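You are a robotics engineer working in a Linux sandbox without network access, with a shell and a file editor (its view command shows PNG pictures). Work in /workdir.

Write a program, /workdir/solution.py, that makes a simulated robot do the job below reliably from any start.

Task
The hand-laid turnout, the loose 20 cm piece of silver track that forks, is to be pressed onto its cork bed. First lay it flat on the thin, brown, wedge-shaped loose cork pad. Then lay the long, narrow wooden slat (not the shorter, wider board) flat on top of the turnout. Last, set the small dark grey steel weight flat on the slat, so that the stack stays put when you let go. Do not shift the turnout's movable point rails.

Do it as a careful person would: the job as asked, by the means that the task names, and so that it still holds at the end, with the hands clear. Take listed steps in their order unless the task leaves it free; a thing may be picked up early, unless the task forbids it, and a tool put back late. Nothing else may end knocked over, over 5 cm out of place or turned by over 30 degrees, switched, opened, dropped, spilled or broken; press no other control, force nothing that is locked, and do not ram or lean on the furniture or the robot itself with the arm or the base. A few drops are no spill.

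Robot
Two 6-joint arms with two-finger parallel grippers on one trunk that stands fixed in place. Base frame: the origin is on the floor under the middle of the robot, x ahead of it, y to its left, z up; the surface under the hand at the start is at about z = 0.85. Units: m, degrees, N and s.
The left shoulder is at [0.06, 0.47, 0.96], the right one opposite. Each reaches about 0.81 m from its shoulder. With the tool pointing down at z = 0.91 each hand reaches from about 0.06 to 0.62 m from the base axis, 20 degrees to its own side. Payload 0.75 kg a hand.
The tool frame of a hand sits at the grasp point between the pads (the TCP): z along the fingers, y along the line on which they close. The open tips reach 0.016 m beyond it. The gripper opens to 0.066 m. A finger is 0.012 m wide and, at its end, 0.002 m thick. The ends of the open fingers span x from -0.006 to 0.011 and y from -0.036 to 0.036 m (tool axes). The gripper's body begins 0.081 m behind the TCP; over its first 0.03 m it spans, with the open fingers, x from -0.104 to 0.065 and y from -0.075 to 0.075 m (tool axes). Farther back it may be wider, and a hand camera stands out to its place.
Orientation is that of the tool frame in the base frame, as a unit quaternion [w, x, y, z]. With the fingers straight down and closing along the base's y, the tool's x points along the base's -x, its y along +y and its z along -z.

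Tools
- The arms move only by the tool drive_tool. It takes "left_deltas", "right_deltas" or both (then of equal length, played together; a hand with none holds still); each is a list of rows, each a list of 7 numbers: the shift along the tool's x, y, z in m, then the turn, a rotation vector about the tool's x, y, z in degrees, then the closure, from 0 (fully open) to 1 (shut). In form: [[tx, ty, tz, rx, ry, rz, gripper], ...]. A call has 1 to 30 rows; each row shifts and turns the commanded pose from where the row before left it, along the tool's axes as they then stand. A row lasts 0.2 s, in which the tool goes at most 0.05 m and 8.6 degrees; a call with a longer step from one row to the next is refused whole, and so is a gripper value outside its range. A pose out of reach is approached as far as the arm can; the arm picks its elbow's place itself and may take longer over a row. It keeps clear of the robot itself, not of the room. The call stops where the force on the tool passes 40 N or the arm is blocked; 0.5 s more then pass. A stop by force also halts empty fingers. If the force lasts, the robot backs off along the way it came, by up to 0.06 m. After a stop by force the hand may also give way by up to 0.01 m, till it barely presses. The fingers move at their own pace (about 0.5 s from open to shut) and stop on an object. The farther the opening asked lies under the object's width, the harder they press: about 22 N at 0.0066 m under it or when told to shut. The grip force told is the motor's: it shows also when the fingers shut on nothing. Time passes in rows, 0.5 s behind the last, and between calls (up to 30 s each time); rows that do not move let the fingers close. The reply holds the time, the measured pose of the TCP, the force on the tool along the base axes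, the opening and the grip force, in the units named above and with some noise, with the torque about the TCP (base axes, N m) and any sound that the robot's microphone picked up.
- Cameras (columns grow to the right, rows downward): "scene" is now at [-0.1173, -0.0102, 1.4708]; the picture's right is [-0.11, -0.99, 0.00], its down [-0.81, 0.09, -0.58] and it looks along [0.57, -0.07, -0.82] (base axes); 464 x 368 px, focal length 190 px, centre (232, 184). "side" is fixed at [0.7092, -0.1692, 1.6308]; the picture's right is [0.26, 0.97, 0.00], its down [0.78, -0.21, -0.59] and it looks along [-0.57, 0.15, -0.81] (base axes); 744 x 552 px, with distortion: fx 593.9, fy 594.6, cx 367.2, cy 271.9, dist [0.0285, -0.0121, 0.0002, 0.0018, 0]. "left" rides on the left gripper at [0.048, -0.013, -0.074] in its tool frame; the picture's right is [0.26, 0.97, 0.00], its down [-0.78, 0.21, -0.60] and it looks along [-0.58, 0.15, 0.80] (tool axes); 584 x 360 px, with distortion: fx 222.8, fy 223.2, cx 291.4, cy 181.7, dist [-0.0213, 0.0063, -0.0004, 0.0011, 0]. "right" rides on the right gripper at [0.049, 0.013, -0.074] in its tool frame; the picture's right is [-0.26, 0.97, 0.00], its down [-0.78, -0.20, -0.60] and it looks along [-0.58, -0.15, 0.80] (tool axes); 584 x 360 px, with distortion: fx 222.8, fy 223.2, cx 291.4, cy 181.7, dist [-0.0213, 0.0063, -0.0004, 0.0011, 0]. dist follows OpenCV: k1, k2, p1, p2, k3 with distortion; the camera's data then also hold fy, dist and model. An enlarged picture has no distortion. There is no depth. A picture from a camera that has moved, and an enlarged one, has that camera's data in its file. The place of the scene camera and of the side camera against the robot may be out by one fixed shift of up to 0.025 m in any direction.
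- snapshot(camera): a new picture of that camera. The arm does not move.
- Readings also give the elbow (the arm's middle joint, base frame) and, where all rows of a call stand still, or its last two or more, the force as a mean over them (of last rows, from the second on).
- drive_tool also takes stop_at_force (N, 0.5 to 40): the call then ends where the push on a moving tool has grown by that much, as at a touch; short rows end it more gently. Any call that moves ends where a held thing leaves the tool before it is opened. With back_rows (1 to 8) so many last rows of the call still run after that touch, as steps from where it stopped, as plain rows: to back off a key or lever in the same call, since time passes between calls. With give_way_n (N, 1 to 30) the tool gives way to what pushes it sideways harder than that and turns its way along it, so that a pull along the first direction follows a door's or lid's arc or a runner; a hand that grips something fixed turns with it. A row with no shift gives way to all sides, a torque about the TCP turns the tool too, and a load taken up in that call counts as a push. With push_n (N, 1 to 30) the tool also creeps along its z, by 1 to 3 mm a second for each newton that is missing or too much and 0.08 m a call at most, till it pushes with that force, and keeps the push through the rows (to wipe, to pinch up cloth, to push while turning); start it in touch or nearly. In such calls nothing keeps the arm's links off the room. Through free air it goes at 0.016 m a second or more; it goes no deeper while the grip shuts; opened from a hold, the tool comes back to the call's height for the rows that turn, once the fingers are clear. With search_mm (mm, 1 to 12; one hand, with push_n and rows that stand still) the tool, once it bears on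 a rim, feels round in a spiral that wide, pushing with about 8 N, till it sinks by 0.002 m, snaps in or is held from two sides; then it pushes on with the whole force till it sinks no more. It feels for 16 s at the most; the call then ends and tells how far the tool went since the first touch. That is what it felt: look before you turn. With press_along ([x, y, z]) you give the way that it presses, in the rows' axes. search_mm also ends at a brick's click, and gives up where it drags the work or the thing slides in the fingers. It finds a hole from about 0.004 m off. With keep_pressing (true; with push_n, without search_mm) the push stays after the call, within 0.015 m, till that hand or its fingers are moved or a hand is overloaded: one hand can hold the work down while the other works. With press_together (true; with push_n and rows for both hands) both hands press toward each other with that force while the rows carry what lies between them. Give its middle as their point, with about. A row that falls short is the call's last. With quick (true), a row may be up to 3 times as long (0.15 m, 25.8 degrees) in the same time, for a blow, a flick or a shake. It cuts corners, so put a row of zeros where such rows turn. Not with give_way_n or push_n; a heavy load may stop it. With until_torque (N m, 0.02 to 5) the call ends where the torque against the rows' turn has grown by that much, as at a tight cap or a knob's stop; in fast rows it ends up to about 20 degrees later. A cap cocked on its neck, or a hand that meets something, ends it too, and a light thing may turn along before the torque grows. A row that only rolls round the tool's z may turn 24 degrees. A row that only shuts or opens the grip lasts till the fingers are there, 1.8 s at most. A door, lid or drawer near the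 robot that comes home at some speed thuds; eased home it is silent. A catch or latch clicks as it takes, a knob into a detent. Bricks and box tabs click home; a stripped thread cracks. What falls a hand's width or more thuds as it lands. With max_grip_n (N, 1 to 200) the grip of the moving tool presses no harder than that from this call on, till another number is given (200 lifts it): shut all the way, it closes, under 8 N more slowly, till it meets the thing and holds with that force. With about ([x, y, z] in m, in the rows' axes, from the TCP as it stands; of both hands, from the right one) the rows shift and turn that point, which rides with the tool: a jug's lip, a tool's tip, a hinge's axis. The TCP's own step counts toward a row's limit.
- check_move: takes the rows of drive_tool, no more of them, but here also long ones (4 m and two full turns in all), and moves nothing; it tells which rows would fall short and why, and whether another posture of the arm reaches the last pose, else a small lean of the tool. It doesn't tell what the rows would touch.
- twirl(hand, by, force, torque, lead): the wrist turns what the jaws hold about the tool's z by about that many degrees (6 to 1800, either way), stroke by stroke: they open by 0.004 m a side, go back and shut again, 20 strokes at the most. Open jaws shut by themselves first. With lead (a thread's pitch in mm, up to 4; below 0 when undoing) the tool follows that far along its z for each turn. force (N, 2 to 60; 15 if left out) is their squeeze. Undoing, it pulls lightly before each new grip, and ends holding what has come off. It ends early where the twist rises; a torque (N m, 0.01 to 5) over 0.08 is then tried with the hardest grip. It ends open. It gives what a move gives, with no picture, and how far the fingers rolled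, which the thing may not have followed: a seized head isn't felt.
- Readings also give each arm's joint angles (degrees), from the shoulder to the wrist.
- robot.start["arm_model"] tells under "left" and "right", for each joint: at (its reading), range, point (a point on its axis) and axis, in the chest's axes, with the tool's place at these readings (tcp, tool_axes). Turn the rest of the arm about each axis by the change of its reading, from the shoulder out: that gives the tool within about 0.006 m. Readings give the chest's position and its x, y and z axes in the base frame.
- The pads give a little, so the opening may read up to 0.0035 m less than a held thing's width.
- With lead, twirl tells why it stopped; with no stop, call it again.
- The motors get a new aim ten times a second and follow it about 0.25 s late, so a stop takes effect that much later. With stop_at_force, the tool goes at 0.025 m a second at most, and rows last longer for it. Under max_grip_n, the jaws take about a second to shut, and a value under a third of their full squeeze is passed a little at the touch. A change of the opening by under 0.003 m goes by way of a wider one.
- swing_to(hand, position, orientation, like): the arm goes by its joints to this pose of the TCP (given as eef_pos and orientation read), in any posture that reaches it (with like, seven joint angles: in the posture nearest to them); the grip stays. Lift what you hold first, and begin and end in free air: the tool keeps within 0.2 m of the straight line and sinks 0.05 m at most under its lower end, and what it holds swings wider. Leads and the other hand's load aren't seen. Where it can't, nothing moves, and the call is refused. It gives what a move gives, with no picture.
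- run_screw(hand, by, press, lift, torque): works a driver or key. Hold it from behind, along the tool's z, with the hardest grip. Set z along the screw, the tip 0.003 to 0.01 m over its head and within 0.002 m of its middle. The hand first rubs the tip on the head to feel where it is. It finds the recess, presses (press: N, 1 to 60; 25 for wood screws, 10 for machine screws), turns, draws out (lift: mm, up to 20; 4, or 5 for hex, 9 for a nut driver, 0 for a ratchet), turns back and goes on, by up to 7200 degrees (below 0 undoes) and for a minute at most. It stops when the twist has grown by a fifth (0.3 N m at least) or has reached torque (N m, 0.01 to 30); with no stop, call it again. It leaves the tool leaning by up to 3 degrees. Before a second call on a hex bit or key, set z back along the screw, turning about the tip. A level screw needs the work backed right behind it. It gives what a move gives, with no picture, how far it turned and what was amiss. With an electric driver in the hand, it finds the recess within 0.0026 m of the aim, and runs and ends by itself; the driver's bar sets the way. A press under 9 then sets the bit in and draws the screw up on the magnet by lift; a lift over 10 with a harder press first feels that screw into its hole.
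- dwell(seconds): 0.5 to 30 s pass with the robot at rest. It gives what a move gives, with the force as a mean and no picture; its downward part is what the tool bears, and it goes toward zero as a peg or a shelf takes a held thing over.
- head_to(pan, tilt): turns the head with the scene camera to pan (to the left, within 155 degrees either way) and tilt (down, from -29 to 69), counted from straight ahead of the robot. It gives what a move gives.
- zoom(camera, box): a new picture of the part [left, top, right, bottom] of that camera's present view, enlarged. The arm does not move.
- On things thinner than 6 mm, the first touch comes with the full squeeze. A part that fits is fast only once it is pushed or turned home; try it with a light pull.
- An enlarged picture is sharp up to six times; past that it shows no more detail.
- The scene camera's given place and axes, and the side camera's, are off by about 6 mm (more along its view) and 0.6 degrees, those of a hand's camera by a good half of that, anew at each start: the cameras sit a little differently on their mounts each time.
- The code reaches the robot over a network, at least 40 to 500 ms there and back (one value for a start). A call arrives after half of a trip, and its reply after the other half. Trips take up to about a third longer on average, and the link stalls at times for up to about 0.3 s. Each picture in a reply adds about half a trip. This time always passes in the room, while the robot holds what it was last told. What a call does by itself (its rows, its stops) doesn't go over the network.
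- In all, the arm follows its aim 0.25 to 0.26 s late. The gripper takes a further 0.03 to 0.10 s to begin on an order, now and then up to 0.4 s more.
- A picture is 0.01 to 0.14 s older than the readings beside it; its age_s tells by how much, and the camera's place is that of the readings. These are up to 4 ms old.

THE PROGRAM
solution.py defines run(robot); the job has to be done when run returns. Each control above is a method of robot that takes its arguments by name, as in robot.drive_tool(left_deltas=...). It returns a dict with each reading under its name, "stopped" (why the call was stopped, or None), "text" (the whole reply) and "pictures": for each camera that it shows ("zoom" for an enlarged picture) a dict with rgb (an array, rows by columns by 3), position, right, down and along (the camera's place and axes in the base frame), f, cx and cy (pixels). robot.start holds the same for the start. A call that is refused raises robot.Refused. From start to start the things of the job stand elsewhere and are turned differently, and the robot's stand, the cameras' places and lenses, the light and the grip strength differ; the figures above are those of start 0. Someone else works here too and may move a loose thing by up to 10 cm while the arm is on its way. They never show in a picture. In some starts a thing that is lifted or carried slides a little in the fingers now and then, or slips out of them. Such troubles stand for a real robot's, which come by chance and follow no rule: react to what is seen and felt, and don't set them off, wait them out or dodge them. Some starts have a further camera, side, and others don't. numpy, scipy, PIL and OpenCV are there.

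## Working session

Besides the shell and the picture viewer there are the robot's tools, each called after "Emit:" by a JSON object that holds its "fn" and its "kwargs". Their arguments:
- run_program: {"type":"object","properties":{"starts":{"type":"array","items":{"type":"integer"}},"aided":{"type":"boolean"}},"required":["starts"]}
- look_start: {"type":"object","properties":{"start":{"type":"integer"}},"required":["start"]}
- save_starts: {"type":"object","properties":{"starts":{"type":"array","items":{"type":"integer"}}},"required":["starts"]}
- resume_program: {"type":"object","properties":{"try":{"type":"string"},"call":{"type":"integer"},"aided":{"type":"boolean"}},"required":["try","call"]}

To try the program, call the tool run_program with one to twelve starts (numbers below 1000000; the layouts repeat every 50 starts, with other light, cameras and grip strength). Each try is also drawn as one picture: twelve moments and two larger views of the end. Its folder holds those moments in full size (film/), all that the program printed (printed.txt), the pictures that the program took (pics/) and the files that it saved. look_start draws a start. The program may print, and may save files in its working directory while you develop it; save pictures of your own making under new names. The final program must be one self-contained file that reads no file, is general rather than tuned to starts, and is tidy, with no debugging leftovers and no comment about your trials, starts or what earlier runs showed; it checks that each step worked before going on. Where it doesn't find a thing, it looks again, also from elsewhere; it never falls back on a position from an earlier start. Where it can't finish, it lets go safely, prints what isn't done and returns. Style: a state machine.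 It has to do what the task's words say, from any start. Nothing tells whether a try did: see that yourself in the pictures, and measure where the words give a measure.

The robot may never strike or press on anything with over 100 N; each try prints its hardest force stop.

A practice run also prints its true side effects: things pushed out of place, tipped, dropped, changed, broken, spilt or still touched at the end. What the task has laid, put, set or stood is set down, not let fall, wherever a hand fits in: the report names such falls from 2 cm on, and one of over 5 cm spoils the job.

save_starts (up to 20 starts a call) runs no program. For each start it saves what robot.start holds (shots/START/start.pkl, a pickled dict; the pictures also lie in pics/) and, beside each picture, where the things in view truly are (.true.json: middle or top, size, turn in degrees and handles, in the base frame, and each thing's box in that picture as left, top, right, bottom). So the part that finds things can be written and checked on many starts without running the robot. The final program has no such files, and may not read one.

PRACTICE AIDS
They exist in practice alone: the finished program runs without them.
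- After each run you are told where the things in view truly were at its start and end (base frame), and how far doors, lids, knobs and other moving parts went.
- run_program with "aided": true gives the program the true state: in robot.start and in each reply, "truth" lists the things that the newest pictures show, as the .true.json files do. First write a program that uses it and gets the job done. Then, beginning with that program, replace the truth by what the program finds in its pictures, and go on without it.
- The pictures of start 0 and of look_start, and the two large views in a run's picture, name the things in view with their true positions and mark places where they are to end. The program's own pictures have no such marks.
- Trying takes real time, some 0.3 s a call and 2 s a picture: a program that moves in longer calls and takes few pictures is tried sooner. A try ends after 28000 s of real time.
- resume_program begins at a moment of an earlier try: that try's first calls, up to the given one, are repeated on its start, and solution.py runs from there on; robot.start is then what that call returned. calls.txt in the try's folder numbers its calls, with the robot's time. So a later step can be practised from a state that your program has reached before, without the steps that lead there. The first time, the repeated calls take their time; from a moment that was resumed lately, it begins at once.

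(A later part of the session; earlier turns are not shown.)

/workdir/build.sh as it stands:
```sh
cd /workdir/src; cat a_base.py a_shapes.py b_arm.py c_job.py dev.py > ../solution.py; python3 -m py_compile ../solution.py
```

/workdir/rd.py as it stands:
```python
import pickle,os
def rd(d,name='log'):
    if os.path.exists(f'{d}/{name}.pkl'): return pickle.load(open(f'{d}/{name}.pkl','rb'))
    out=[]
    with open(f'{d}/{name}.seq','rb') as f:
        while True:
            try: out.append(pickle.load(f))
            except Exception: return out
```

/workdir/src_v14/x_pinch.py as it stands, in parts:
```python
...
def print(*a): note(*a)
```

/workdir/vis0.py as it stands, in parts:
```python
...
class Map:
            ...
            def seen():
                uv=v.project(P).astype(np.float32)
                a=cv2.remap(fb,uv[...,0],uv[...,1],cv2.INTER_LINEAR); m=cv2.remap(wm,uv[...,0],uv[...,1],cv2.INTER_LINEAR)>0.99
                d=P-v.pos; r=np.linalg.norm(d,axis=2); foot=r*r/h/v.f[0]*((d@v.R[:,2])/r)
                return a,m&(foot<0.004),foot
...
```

Emit:
{"fn": "run_program", "kwargs": {"starts": [946,930,49], "aided": true}}

```text
start 946: the program ran to its end; ended at 302 s after 216 calls; force stops 0; side effects: none; picture: runs/047_start946/film.png
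truly, at the start (base frame, m): hand-laid turnout middle [0.409, -0.01, 0.851], turned -90.0 degrees; cork turnout pad middle [0.488, -0.095, 0.851], turned 151.0 degrees; wooden slat middle [0.589, 0.053, 0.852], turned 86.0 degrees; steel gluing weight middle [0.447, 0.111, 0.86], turned 25.0 degrees; throw bar middle [0.323, 0.001, 0.851], slid to 0.0 (shut 0.0, open 0.002); point blades middle [0.376, -0.002, 0.852], turned to 0.0 degrees (shut 0.0, open 1.0); basswood tie board middle [0.572, -0.33, 0.851], turned -90.0 degrees; sanding block middle [0.585, 0.325, 0.865], turned -86.0 degrees; tie stub middle [0.635, 0.124, 0.851], turned -40.0 degrees; art brush middle [0.44, -0.485, 0.855], turned -2.0 degrees; glue spreader middle [0.66, 0.13, 0.852], turned -90.0 degrees; needle file middle [0.679, -0.039, 0.851], turned -55.0 degrees; scrap of sandpaper middle [0.67, 0.076, 0.852]; tie stain jar lid middle [0.44, -0.56, 0.895], turned -90.0 degrees; tie stain jar middle [0.44, -0.56, 0.874], turned -90.0 degrees; track cleaning block middle [0.665, 0.33, 0.859], turned -82.0 degrees
truly, at the end (base frame, m): hand-laid turnout middle [0.484, -0.087, 0.854], turned 66.0 degrees; cork turnout pad middle [0.486, -0.098, 0.851], turned 151.0 degrees; wooden slat middle [0.48, -0.093, 0.858], turned -27.0 degrees; steel gluing weight middle [0.479, -0.093, 0.87], turned -27.0 degrees; tie stain jar lid middle [0.44, -0.56, 0.895], turned -90.0 degrees; art brush middle [0.44, -0.485, 0.855], turned -2.0 degrees; tie stain jar middle [0.44, -0.56, 0.874], turned -90.0 degrees; teaspoon middle [0.34, -0.6, 0.857], turned -85.0 degrees; basswood tie board middle [0.572, -0.33, 0.851], turned -90.0 degrees; sanding block middle [0.585, 0.325, 0.865], turned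 -86.0 degrees; paper cup middle [0.44, -0.69, 0.906], turned -90.0 degrees; tumbler middle [0.54, -0.6, 0.896], turned -90.0 degrees; pencil middle [0.565, 0.55, 0.854], turned -87.0 degrees; point blades middle [0.511, -0.107, 0.855], turned to 0.0 degrees (shut 0.0, open 1.0)
truly, parts that move: throw bar slides from 0 (shut) to 2 (open) mm: 0 at the start, 0 to 0 on the way, 0 at the end; point blades turns from 0 (shut) to 1 (open) degrees: 0 at the start, 0 to 0 on the way, 0 at the end; nippers handle turns from 0 (shut) to 56 (open) degrees: -0 at the start, -0 to -0 on the way, -0 at the end
Done: turnout on the cork pad, slat on the turnout, weight on the slat.

start 930: the program ran to its end; ended at 308 s after 224 calls; force stops 0; side effects: none; picture: runs/047_start930/film.png
truly, at the start (base frame, m): hand-laid turnout middle [0.409, 0.04, 0.851], turned -90.0 degrees; cork turnout pad middle [0.464, -0.109, 0.851], turned 96.0 degrees; wooden slat middle [0.532, 0.135, 0.852], turned 22.0 degrees; steel gluing weight middle [0.408, 0.226, 0.86], turned -71.0 degrees; throw bar middle [0.323, 0.052, 0.851], slid to 0.0 (shut 0.0, open 0.002); point blades middle [0.376, 0.048, 0.852], turned to 0.0 degrees (shut 0.0, open 1.0); basswood tie board middle [0.572, -0.28, 0.851], turned -90.0 degrees; art brush middle [0.44, -0.435, 0.855], turned -2.0 degrees; dried glue flake middle [0.676, -0.016, 0.85], turned -90.0 degrees; sanding block middle [0.585, 0.375, 0.865], turned -86.0 degrees; needle file middle [0.679, 0.012, 0.851], turned -55.0 degrees; glue spreader middle [0.66, 0.18, 0.852], turned -90.0 degrees; scrap of sandpaper middle [0.67, 0.126, 0.852]; tie stain jar lid middle [0.44, -0.51, 0.895], turned -90.0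 degrees; tie stain jar middle [0.44, -0.51, 0.874], turned -90.0 degrees
truly, at the end (base frame, m): hand-laid turnout middle [0.474, -0.104, 0.854], turned 13.0 degrees; cork turnout pad middle [0.464, -0.109, 0.851], turned 96.0 degrees; wooden slat middle [0.468, -0.108, 0.858], turned -81.0 degrees; steel gluing weight middle [0.468, -0.109, 0.87], turned -80.0 degrees; tie stain jar lid middle [0.44, -0.51, 0.895], turned -90.0 degrees; art brush middle [0.44, -0.435, 0.855], turned -2.0 degrees; tie stain jar middle [0.44, -0.51, 0.874], turned -90.0 degrees; teaspoon middle [0.34, -0.55, 0.857], turned -85.0 degrees; throw bar middle [0.482, -0.19, 0.854], slid to 0.0 (shut 0.0, open 0.002); paper cup middle [0.44, -0.64, 0.906], turned -90.0 degrees; point blades middle [0.473, -0.139, 0.855], turned to 0.0 degrees (shut 0.0, open 1.0); sanding block middle [0.585, 0.375, 0.865], turned -86.0 degrees; tumbler middle [0.54, -0.55, 0.896], turned -90.0 degrees; basswood tie board middle [0.572, -0.28, 0.851], turned -90.0 degrees
truly, parts that move: throw bar slides from 0 (shut) to 2 (open) mm: 0 at the start, 0 to 0 on the way, 0 at the end; point blades turns from 0 (shut) to 1 (open) degrees: 0 at the start, 0 to 0 on the way, 0 at the end; nippers handle turns from 0 (shut) to 56 (open) degrees: -0 at the start, -0 to -0 on the way, -0 at the end
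approach: the turnout is not where it was
transport: left arm: stopped in row 5 (left hand): the held thing left the tool; the commanded pose is now the measured one
transport: right arm: stopped in row 7 (right hand): the held thing left the tool; the commanded pose is now the measured one
Done: turnout on the cork pad, slat on the turnout, weight on the slat.

start 49: the program ran to its end; ended at 342 s after 199 calls; force stops 0; side effects: none; picture: runs/047_start49/film.png
truly, at the start (base frame, m): hand-laid turnout middle [0.309, -0.01, 0.851], turned -90.0 degrees; cork turnout pad middle [0.276, -0.209, 0.851], turned 41.0 degrees; wooden slat middle [0.308, 0.224, 0.852], turned -41.0 degrees; steel gluing weight middle [0.347, 0.084, 0.86], turned 36.0 degrees; point blades middle [0.276, -0.002, 0.852], turned to 0.0 degrees (shut 0.0, open 1.0); throw bar middle [0.223, 0.001, 0.851], slid to 0.0 (shut 0.0, open 0.002); tie stub middle [0.535, 0.124, 0.851], turned -40.0 degrees; glue spreader middle [0.56, 0.13, 0.852], turned -90.0 degrees; sanding block middle [0.485, 0.325, 0.865], turned -86.0 degrees; scrap of sandpaper middle [0.57, 0.076, 0.852]; basswood tie board middle [0.472, -0.33, 0.851], turned -90.0 degrees; needle file middle [0.579, -0.039, 0.851], turned -55.0 degrees; track cleaning block middle [0.565, 0.33, 0.859], turned -82.0 degrees; nippers handle middle [0.674, 0.17, 0.857], turned to -0.0 degrees (shut 0.0, open 56.0); white styrene chip middle [0.662, -0.003, 0.851], turned -90.0 degrees; art brush middle [0.34, -0.485, 0.855], turned -2.0 degrees
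truly, at the end (base frame, m): hand-laid turnout middle [0.284, -0.216, 0.854], turned -43.0 degrees; cork turnout pad middle [0.276, -0.209, 0.851], turned 41.0 degrees; wooden slat middle [0.278, -0.214, 0.858], turned -135.0 degrees; steel gluing weight middle [0.278, -0.215, 0.87], turned 44.0 degrees; throw bar middle [0.218, -0.272, 0.854], slid to -0.0 (shut 0.0, open 0.002); point blades middle [0.256, -0.235, 0.855], turned to -0.0 degrees (shut 0.0, open 1.0); art brush middle [0.34, -0.485, 0.855], turned -2.0 degrees; tie stain jar lid middle [0.34, -0.56, 0.895], turned -90.0 degrees; tie stain jar middle [0.34, -0.56, 0.874], turned -90.0 degrees; basswood tie board middle [0.472, -0.33, 0.851], turned -90.0 degrees; sanding block middle [0.485, 0.325, 0.865], turned -86.0 degrees; teaspoon middle [0.24, -0.6, 0.857], turned -85.0 degrees; tumbler middle [0.44, -0.6, 0.896], turned -90.0 degrees; pencil middle [0.465, 0.55, 0.854], turned -87.0 degrees; spool of solder middle [0.548, 0.43, 0.866], turned -90.0 degrees; paper cup middle [0.34, -0.69, 0.906], turned -90.0 degrees
truly, parts that move: point blades turns from 0 (shut) to 1 (open) degrees: 0 at the start, 0 to 0 on the way, -0 at the end; throw bar slides from 0 (shut) to 2 (open) mm: 0 at the start, 0 to 0 on the way, -0 at the end; nippers handle turns from 0 (shut) to 56 (open) degrees: -0 at the start, -0 to -0 on the way, -0 at the end
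grasp: right arm: stopped in row 6 (right hand): the held thing left the tool; the commanded pose is now the measured one
Done: turnout on the cork pad, slat on the turnout, weight on the slat.
```

```bash
cd /workdir && cp final_v14.py solution.py; ls runs/*/log.seq | cut -d/ -f2 | cut -d_ -f1 | sort | uniq -c | tr '\n' ' '; cat > t86.py <<'E'
import sys,glob,numpy as np
from rd import rd
for d in sorted(sum([glob.glob(f'runs/{r}_*/log.seq') for r in sys.argv[1:]],[])):
    d=d[:-8]; tr=[l.split() for l in open(d+'/trace.txt')]
    last={'point blades':0,'throw bar':0}; seen={'point blades':0,'throw bar':0}
    for i,(n,k,o) in enumerate(rd(d)):
        for t in o.get('truth') or []:
            if t['name'] in last and t.get('now') is not None:
                v=t['now']*(1e3 if t['name']=='throw bar' else 1)
                if abs(v-last[t['name']])>0.04:
                    def st(j):
                        pl=[w for w in tr if w[0].isdigit() and int(w[0])<j and len(w)>2 and w[2]=='PLAN']; s=[w for w in tr if w[0].isdigit() and int(w[0])<j and len(w)==3]
                        return (pl[-1][3]+'/'+pl[-1][11] if pl else '')+':'+s[-1][2] if s else ''
                    print(d[5:],t['name'][:5],'%.1f->%.1f'%(last[t['name']],v),seen[t['name']],st(seen[t['name']]+1),i,st(i),[' '.join(w[2:5]) for w in tr if w[0]==str(i)][:2])
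                last[t['name']]=v; seen[t['name']]=i
E
timeout 560 python3 t86.py 038 039 040 041 042 043 044 047
```

```text
     12 023       4 030       3 041       3 042       5 043       3 044       6 045       3 047 
```

```bash
cd /workdir && grep -n "swing_to" runs/046_start930/calls.txt | cut -c1-60; grep -n "swing_to" runs/046_start946/calls.txt | cut -c1-60; sed -n 8,45p runs/046_start946/calls.txt | cut -c1-110; printf 'def run(robot):\n    pass\n' > solution.py
```

```text
1:1 1.4 s swing_to
2:2 3.0 s swing_to
37:37 57.4 s swing_to
67:67 97.8 s swing_to
94:94 134.3 s swing_to
129:129 178.7 s swing_to
158:158 215.5 s swing_to
187:187 254.5 s swing_to
1:1 1.6 s swing_to
2:2 3.1 s swing_to
36:36 58.0 s swing_to
57:57 89.9 s swing_to
83:83 128.8 s swing_to
112:112 170.6 s swing_to
153:153 225.4 s swing_to
182:182 263.5 s swing_to
213:213 306.9 s swing_to
8 12.8 s zoom
9 16.9 s drive_tool
10 17.0 s snapshot
11 19.6 s drive_tool
12 19.7 s snapshot
13 21.2 s drive_tool
14 22.5 s drive_tool
15 23.3 s drive_tool
16 24.6 s drive_tool
17 25.4 s drive_tool
18 26.6 s drive_tool
19 27.4 s drive_tool
20 33.5 s drive_tool
21 34.3 s drive_tool
22 36.2 s drive_tool
23 36.3 s snapshot
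24 42.2 s drive_tool
25 42.4 s snapshot
26 44.4 s drive_tool
27 45.7 s drive_tool
28 45.8 s snapshot
29 47.2 s drive_tool
30 48.5 s drive_tool
31 49.5 s drive_tool
32 50.7 s drive_tool
33 52.0 s drive_tool
34 53.0 s drive_tool
35 55.4 s drive_tool
36 58.0 s swing_to
37 58.2 s zoom
38 58.3 s zoom
39 64.2 s drive_tool
40 64.3 s snapshot
41 66.8 s drive_tool
42 66.9 s snapshot
43 68.1 s drive_tool
44 69.3 s drive_tool
45 70.5 s drive_tool
```

Emit:
{"fn": "resume_program", "kwargs": {"try": "046_start946", "call": 22, "aided": true}}

```text
start 946: the program ran to its end; ended at 36 s after 0 calls; force stops 0; side effects: turnout is still touched; picture: runs/048_start946/film.png
truly, at the start (base frame, m): hand-laid turnout middle [0.409, -0.01, 0.851], turned -90.0 degrees; cork turnout pad middle [0.488, -0.095, 0.851], turned 151.0 degrees; wooden slat middle [0.589, 0.053, 0.852], turned 86.0 degrees; steel gluing weight middle [0.447, 0.111, 0.86], turned 25.0 degrees; throw bar middle [0.323, 0.001, 0.851], slid to 0.0 (shut 0.0, open 0.002); point blades middle [0.376, -0.002, 0.852], turned to 0.0 degrees (shut 0.0, open 1.0); basswood tie board middle [0.572, -0.33, 0.851], turned -90.0 degrees; sanding block middle [0.585, 0.325, 0.865], turned -86.0 degrees; tie stub middle [0.635, 0.124, 0.851], turned -40.0 degrees; art brush middle [0.44, -0.485, 0.855], turned -2.0 degrees; glue spreader middle [0.66, 0.13, 0.852], turned -90.0 degrees; needle file middle [0.679, -0.039, 0.851], turned -55.0 degrees; scrap of sandpaper middle [0.67, 0.076, 0.852]; tie stain jar lid middle [0.44, -0.56, 0.895], turned -90.0 degrees; tie stain jar middle [0.44, -0.56, 0.874], turned -90.0 degrees; track cleaning block middle [0.665, 0.33, 0.859], turned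 -82.0 degrees
truly, at the end (base frame, m): hand-laid turnout middle [0.409, -0.01, 0.873], turned -90.0 degrees; cork turnout pad middle [0.488, -0.095, 0.851], turned 151.0 degrees; wooden slat middle [0.589, 0.053, 0.852], turned 86.0 degrees; steel gluing weight middle [0.447, 0.111, 0.86], turned 25.0 degrees; point blades middle [0.376, -0.002, 0.874], turned to 0.0 degrees (shut 0.0, open 1.0); throw bar middle [0.324, 0.002, 0.873], slid to 0.0 (shut 0.0, open 0.002); tie stub middle [0.635, 0.124, 0.851], turned -40.0 degrees; needle file middle [0.679, -0.039, 0.851], turned -55.0 degrees; scrap of sandpaper middle [0.67, 0.076, 0.852]; glue spreader middle [0.66, 0.13, 0.852], turned -90.0 degrees; basswood tie board middle [0.572, -0.33, 0.851], turned -90.0 degrees; sanding block middle [0.585, 0.325, 0.865], turned -86.0 degrees; yellow foam shim middle [0.771, 0.009, 0.851], turned -90.0 degrees; black plastic chip middle [0.777, -0.048, 0.851], turned -90.0 degrees; nippers handle middle [0.774, 0.17, 0.857], turned to -0.0 degrees (shut 0.0, open 56.0); pencil middle [0.565, 0.55, 0.854], turned -87.0 degrees
truly, parts that move: throw bar slides from 0 (shut) to 2 (open) mm: 0 at the start, 0 to 0 on the way, 0 at the end; point blades turns from 0 (shut) to 1 (open) degrees: 0 at the start, 0 to 0 on the way, 0 at the end; nippers handle turns from 0 (shut) to 56 (open) degrees: -0 at the start, -0 to -0 on the way, -0 at the end
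```

Emit:
{"fn": "resume_program", "kwargs": {"try": "046_start930", "call": 37, "aided": true}}

```text
start 930: the program ran to its end; ended at 57 s after 0 calls; force stops 0; side effects: none; picture: runs/049_start930/film.png
truly, at the start (base frame, m): hand-laid turnout middle [0.409, 0.04, 0.851], turned -90.0 degrees; cork turnout pad middle [0.464, -0.109, 0.851], turned 96.0 degrees; wooden slat middle [0.532, 0.135, 0.852], turned 22.0 degrees; steel gluing weight middle [0.408, 0.226, 0.86], turned -71.0 degrees; throw bar middle [0.323, 0.052, 0.851], slid to 0.0 (shut 0.0, open 0.002); point blades middle [0.376, 0.048, 0.852], turned to 0.0 degrees (shut 0.0, open 1.0); basswood tie board middle [0.572, -0.28, 0.851], turned -90.0 degrees; art brush middle [0.44, -0.435, 0.855], turned -2.0 degrees; dried glue flake middle [0.676, -0.016, 0.85], turned -90.0 degrees; sanding block middle [0.585, 0.375, 0.865], turned -86.0 degrees; needle file middle [0.679, 0.012, 0.851], turned -55.0 degrees; glue spreader middle [0.66, 0.18, 0.852], turned -90.0 degrees; scrap of sandpaper middle [0.67, 0.126, 0.852]; tie stain jar lid middle [0.44, -0.51, 0.895], turned -90.0 degrees; tie stain jar middle [0.44, -0.51, 0.874], turned -90.0 degrees
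truly, at the end (base frame, m): hand-laid turnout middle [0.352, 0.029, 0.851], turned -11.0 degrees; cork turnout pad middle [0.464, -0.109, 0.851], turned 96.0 degrees; wooden slat middle [0.532, 0.135, 0.852], turned 22.0 degrees; steel gluing weight middle [0.408, 0.226, 0.86], turned -71.0 degrees; tie stain jar lid middle [0.44, -0.51, 0.895], turned -90.0 degrees; art brush middle [0.44, -0.435, 0.855], turned -2.0 degrees; tie stain jar middle [0.44, -0.51, 0.874], turned -90.0 degrees; teaspoon middle [0.34, -0.55, 0.857], turned -85.0 degrees; paper cup middle [0.44, -0.64, 0.906], turned -90.0 degrees; sanding block middle [0.585, 0.375, 0.865], turned -86.0 degrees; tumbler middle [0.54, -0.55, 0.896], turned -90.0 degrees; throw bar middle [0.324, -0.052, 0.851], slid to 0.0001 (shut 0.0, open 0.002); basswood tie board middle [0.572, -0.28, 0.851], turned -90.0 degrees
truly, parts that move: throw bar slides from 0 (shut) to 2 (open) mm: 0 at the start, 0 to 0.1 on the way, 0.1 at the end; point blades turns from 0 (shut) to 1 (open) degrees: 0 at the start, 0 to 0.1 on the way, 0.1 at the end
```

```bash
cd /workdir && sed -n 8,38p runs/046_start930/calls.txt | tr '\n' ';'
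```

```text
8 11.1 s zoom;9 18.3 s drive_tool;10 18.4 s snapshot;11 20.9 s drive_tool;12 20.9 s snapshot;13 22.5 s drive_tool;14 23.7 s drive_tool;15 24.6 s drive_tool;16 25.6 s drive_tool;17 26.6 s drive_tool;18 27.8 s drive_tool;19 28.8 s drive_tool;20 30.1 s drive_tool;21 31.0 s drive_tool;22 32.3 s drive_tool;23 37.8 s drive_tool;24 39.1 s drive_tool;25 39.9 s drive_tool;26 41.2 s drive_tool;27 43.0 s drive_tool;28 43.0 s snapshot;29 47.1 s drive_tool;30 48.3 s drive_tool;31 48.3 s snapshot;32 49.9 s drive_tool;33 51.1 s drive_tool;34 52.1 s drive_tool;35 53.0 s drive_tool;36 55.4 s drive_tool;37 57.4 s swing_to;38 57.4 s zoom;
```

Emit:
{"fn": "resume_program", "kwargs": {"try": "046_start946", "call": 36}}

```text
start 946: the program ran to its end; ended at 58 s after 0 calls; force stops 0; side effects: none; picture: runs/050_start946/film.png
truly, at the start (base frame, m): hand-laid turnout middle [0.409, -0.01, 0.851], turned -90.0 degrees; cork turnout pad middle [0.488, -0.095, 0.851], turned 151.0 degrees; wooden slat middle [0.589, 0.053, 0.852], turned 86.0 degrees; steel gluing weight middle [0.447, 0.111, 0.86], turned 25.0 degrees; throw bar middle [0.323, 0.001, 0.851], slid to 0.0 (shut 0.0, open 0.002); point blades middle [0.376, -0.002, 0.852], turned to 0.0 degrees (shut 0.0, open 1.0); basswood tie board middle [0.572, -0.33, 0.851], turned -90.0 degrees; sanding block middle [0.585, 0.325, 0.865], turned -86.0 degrees; tie stub middle [0.635, 0.124, 0.851], turned -40.0 degrees; art brush middle [0.44, -0.485, 0.855], turned -2.0 degrees; glue spreader middle [0.66, 0.13, 0.852], turned -90.0 degrees; needle file middle [0.679, -0.039, 0.851], turned -55.0 degrees; scrap of sandpaper middle [0.67, 0.076, 0.852]; tie stain jar lid middle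 [0.44, -0.56, 0.895], turned -90.0 degrees; tie stain jar middle [0.44, -0.56, 0.874], turned -90.0 degrees; track cleaning block middle [0.665, 0.33, 0.859], turned -82.0 degrees
truly, at the end (base frame, m): hand-laid turnout middle [0.484, -0.083, 0.854], turned 69.0 degrees; cork turnout pad middle [0.488, -0.095, 0.851], turned 151.0 degrees; wooden slat middle [0.589, 0.053, 0.852], turned 86.0 degrees; steel gluing weight middle [0.447, 0.111, 0.86], turned 25.0 degrees; tie stain jar lid middle [0.44, -0.56, 0.895], turned -90.0 degrees; art brush middle [0.44, -0.485, 0.855], turned -2.0 degrees; tie stain jar middle [0.44, -0.56, 0.874], turned -90.0 degrees; teaspoon middle [0.34, -0.6, 0.857], turned -85.0 degrees; basswood tie board middle [0.572, -0.33, 0.851], turned -90.0 degrees; sanding block middle [0.585, 0.325, 0.865], turned -86.0 degrees; paper cup middle [0.44, -0.69, 0.906], turned -90.0 degrees; tumbler middle [0.54, -0.6, 0.896], turned -90.0 degrees; pencil middle [0.565, 0.55, 0.854], turned -87.0 degrees; point blades middle [0.511, -0.103, 0.855], turned to 0.0 degrees (shut 0.0, open 1.0)
truly, parts that move: throw bar slides from 0 (shut) to 2 (open) mm: 0 at the start, 0 to 0 on the way, 0 at the end; point blades turns from 0 (shut) to 1 (open) degrees: 0 at the start, 0 to 0 on the way, 0 at the end; nippers handle turns from 0 (shut) to 56 (open) degrees: -0 at the start, -0 to -0 on the way, -0 at the end
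```

```bash
cd /workdir && python3 t73.py 047 all; python3 t73.py 043 all; cat t72.py
```

```text
== 047_start49
   8 T r -0.037 p0 seat c0.5 lv00
   45 S l 0.0 p0 spot c8.3 lv00
   84 S r 0.0 p0 seat c0.1 lv00
   112 W l 0.0 p0 spot c8.6 lv00
   144 W r 0.0 p0 seat c0.1 lv00 !t arm: stopped in row 6 (right hand): slip
   165 W r 0.0 p8 seat c1.1 lv00
== 047_start930
   8 T l -0.037 p0 spot c10.1 !the turnout is not where it was
   17 T l -0.037 p16 spot c77.3 lv00 tilt12
   49 T r -0.037 p0 seat c7.5 lv00
   79 S l 0.0 p16 spot c14.8 lv00 !ft arm: stopped in row 5 (left hand): slip
   104 S r 0.0 p8 seat c1.4 lv00
   136 W l 0.0 p0 spot c9.2 lv00
   169 W r 0.0 p0 seat c1.0 lv00 !t arm: stopped in row 7 (right hand): slip
   191 W r 0.0 p8 seat c1.2 lv00
== 047_start946
   8 T r -0.037 p0 seat c50.1 lv00 P moved 4/0
   37 S l 0.0 p40 slide c-6.2 slid [2.16 0.71 2.34] S moved 34/-1
   58 S l 0.0 p32 slide c-16.7 slid [3.59 0.26 1.46] S moved 32/1
   80 S l 0.015 p24 spot c24.7 lv00
   114 S r 0.0 p8 seat c2.9 lv00
   150 W l 0.0 p0 spot c10.5 lv00
   181 W r 0.0 p8 seat c2.2 lv00
== 043_start146
   8 T r -0.037 p0 seat c48.5 lv00 P moved 4/0
   38 S l 0.0 p40 slide c-10.4 !the slat is not where it was S moved 81/-1
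   47 S l 0.015 p24 spot c25.4 lv00 tilt11
   85 S r -0.015 p8 seat c5.1 lv00 !the turnout is not where it was
   124 S r 0.0 p8 seat c6.2 lv00
   159 W l 0.0 p0 spot c10.8 lv00
   188 W r 0.0 p8 seat c2.5 lv00
== 043_start46
   8 T r -0.037 p0 seat c43.1 lv00 P moved 4/0
   44 S l 0.0 p40 slide c-10.4 slid [ 1.89 -1. 2.63] S moved 39/-1
   69 S l 0.0 p32 slide c-20.9 slid [1.6 1.06 2.47] S moved 39/0
   88 S l 0.0 p24 spot c23.7 lv00
   120 S r 0.0 p16 seat c5.0 lv00 !the turnout is not where it was
   157 S r -0.015 p8 seat c5.6 lv00
   186 W l 0.0 p0 spot c13.0 lv00
   216 W r 0.0 p16 seat c4.7 lv00
== 043_start47
   8 T r -0.037 p0 seat c0.8 !the turnout is not where it was
   17 T r -0.037 p0 seat c3.3 lv00
   47 S l 0.015 p32 slide c-6.2 slid [ 2.53 -0.17 2.56] S moved 37/3
   70 S l 0.03 p24 spot c29.5 lv00
   104 S r 0.0 p0 seat c0.2 lv00
   141 W l 0.0 p8 spot c11.0 lv00
   180 W r 0.0 p0 seat c0.3 lv00
== 043_start96
   8 T r -0.037 p0 seat c45.1 lv00 !urnout is not properly between the fingers
   28 T r -0.037 p0 seat c53.1 lv00
   57 S l 0.0 p40 slide c-11.2 slid [ 1.93 -0.13 3. ] S moved 39/-1
   82 S l 0.0 p32 slide c-20.9 slid [2.67 0.83 2.7 ] S moved 38/1
   104 S l 0.0 p24 spot c23.3 lv00
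   134 S r 0.0 p16 seat c5.1 lv00
   167 W l 0.0 p0 spot c12.5 lv00
   197 W r 0.0 p8 seat c4.2 lv00
== 043_start97
   8 T r -0.037 p0 seat c0.8 lv00
   43 S l 0.015 p32 slide c-7.2 slid [2.2 1.06 2.9 ] S moved 38/5
   65 S l 0.03 p24 spot c29.2 lv00
   101 S r 0.0 p0 seat c0.2 lv00
   139 W l 0.0 p8 spot c11.1 lv00
   166 W r 0.0 p0 seat c0.2 lv00
# plans, troubles and truth changes in one list
import sys,re,numpy as np
from rd import rd
d='runs/'+sys.argv[1]; a,b=(int(sys.argv[2]),int(sys.argv[3])) if len(sys.argv)>3 else (0,9999)
ev=[(int(l.split()[0]),1,' '.join(l.split()[2:])[:150]) for l in open(d+'/trace.txt') if re.search('PLAN|TROUBLE|INJECT|sticks out [1-9]|footing',l)]
last={}
NM={'hand-laid turnout':'T','cork turnout pad':'P','wooden slat':'S','steel gluing weight':'W'}
for i,(n,k,o) in enumerate(rd(d)):
    s=''
    for t in o.get('truth') or []:
        if t['name'] in NM:
            v=np.array([*(1e3*np.array(t['centre'])),t.get('yaw',0),t.get('tilt',0)]); key=NM[t['name']]
            if key not in last or np.abs(v-last[key]).max()>2.5: s+=' %s(%.0f %.0f %.0f y%.0f t%.0f)'%(key,*v); last[key]=v
        if t['name']=='point blades' and t.get('now') is not None and abs(t['now']-last.get('b',0))>0.09: s+=' BLADES %.1f'%t['now']; last['b']=t['now']
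    if s: ev.append((i,0,'     '+s))
for e in sorted(ev):
    if a<=e[0]<=b: print(e[0],e[2])
```

Emit:
{"fn": "resume_program", "kwargs": {"try": "046_start930", "call": 26}}

```text
start 930: the program ran to its end; ended at 41 s after 0 calls; force stops 0; side effects: turnout is still touched; picture: runs/051_start930/film.png
truly, at the start (base frame, m): hand-laid turnout middle [0.409, 0.04, 0.851], turned -90.0 degrees; cork turnout pad middle [0.464, -0.109, 0.851], turned 96.0 degrees; wooden slat middle [0.532, 0.135, 0.852], turned 22.0 degrees; steel gluing weight middle [0.408, 0.226, 0.86], turned -71.0 degrees; throw bar middle [0.323, 0.052, 0.851], slid to 0.0 (shut 0.0, open 0.002); point blades middle [0.376, 0.048, 0.852], turned to 0.0 degrees (shut 0.0, open 1.0); basswood tie board middle [0.572, -0.28, 0.851], turned -90.0 degrees; art brush middle [0.44, -0.435, 0.855], turned -2.0 degrees; dried glue flake middle [0.676, -0.016, 0.85], turned -90.0 degrees; sanding block middle [0.585, 0.375, 0.865], turned -86.0 degrees; needle file middle [0.679, 0.012, 0.851], turned -55.0 degrees; glue spreader middle [0.66, 0.18, 0.852], turned -90.0 degrees; scrap of sandpaper middle [0.67, 0.126, 0.852]; tie stain jar lid middle [0.44, -0.51, 0.895], turned -90.0 degrees; tie stain jar middle [0.44, -0.51, 0.874], turned -90.0 degrees
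truly, at the end (base frame, m): hand-laid turnout middle [0.41, 0.041, 0.851], turned -90.0 degrees; cork turnout pad middle [0.464, -0.109, 0.851], turned 96.0 degrees; wooden slat middle [0.532, 0.135, 0.852], turned 22.0 degrees; steel gluing weight middle [0.408, 0.226, 0.86], turned -71.0 degrees; point blades middle [0.377, 0.049, 0.852], turned to 0.1 degrees (shut 0.0, open 1.0); throw bar middle [0.324, 0.052, 0.851], slid to 0.0001 (shut 0.0, open 0.002); needle file middle [0.679, 0.012, 0.851], turned -55.0 degrees; scrap of sandpaper middle [0.67, 0.126, 0.852]; dried glue flake middle [0.676, -0.016, 0.85], turned -90.0 degrees; tie stain jar lid middle [0.44, -0.51, 0.895], turned -90.0 degrees; glue spreader middle [0.66, 0.18, 0.852], turned -90.0 degrees; art brush middle [0.44, -0.435, 0.855], turned -2.0 degrees; tie stain jar middle [0.44, -0.51, 0.874], turned -90.0 degrees; teaspoon middle [0.34, -0.55, 0.857], turned -85.0 degrees; basswood tie board middle [0.572, -0.28, 0.851], turned -90.0 degrees; sanding block middle [0.585, 0.375, 0.865], turned -86.0 degrees
truly, parts that move: throw bar slides from 0 (shut) to 2 (open) mm: 0 at the start, 0 to 0.1 on the way, 0.1 at the end; point blades turns from 0 (shut) to 1 (open) degrees: 0 at the start, 0 to 0.1 on the way, 0.1 at the end
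```

```bash
cd /workdir && rm -rf runs/023_*/log.seq runs/023_*/dumps.seq runs/045_*/log.seq runs/045_*/dumps.seq; sh build.sh
```

```text
(no output)
```

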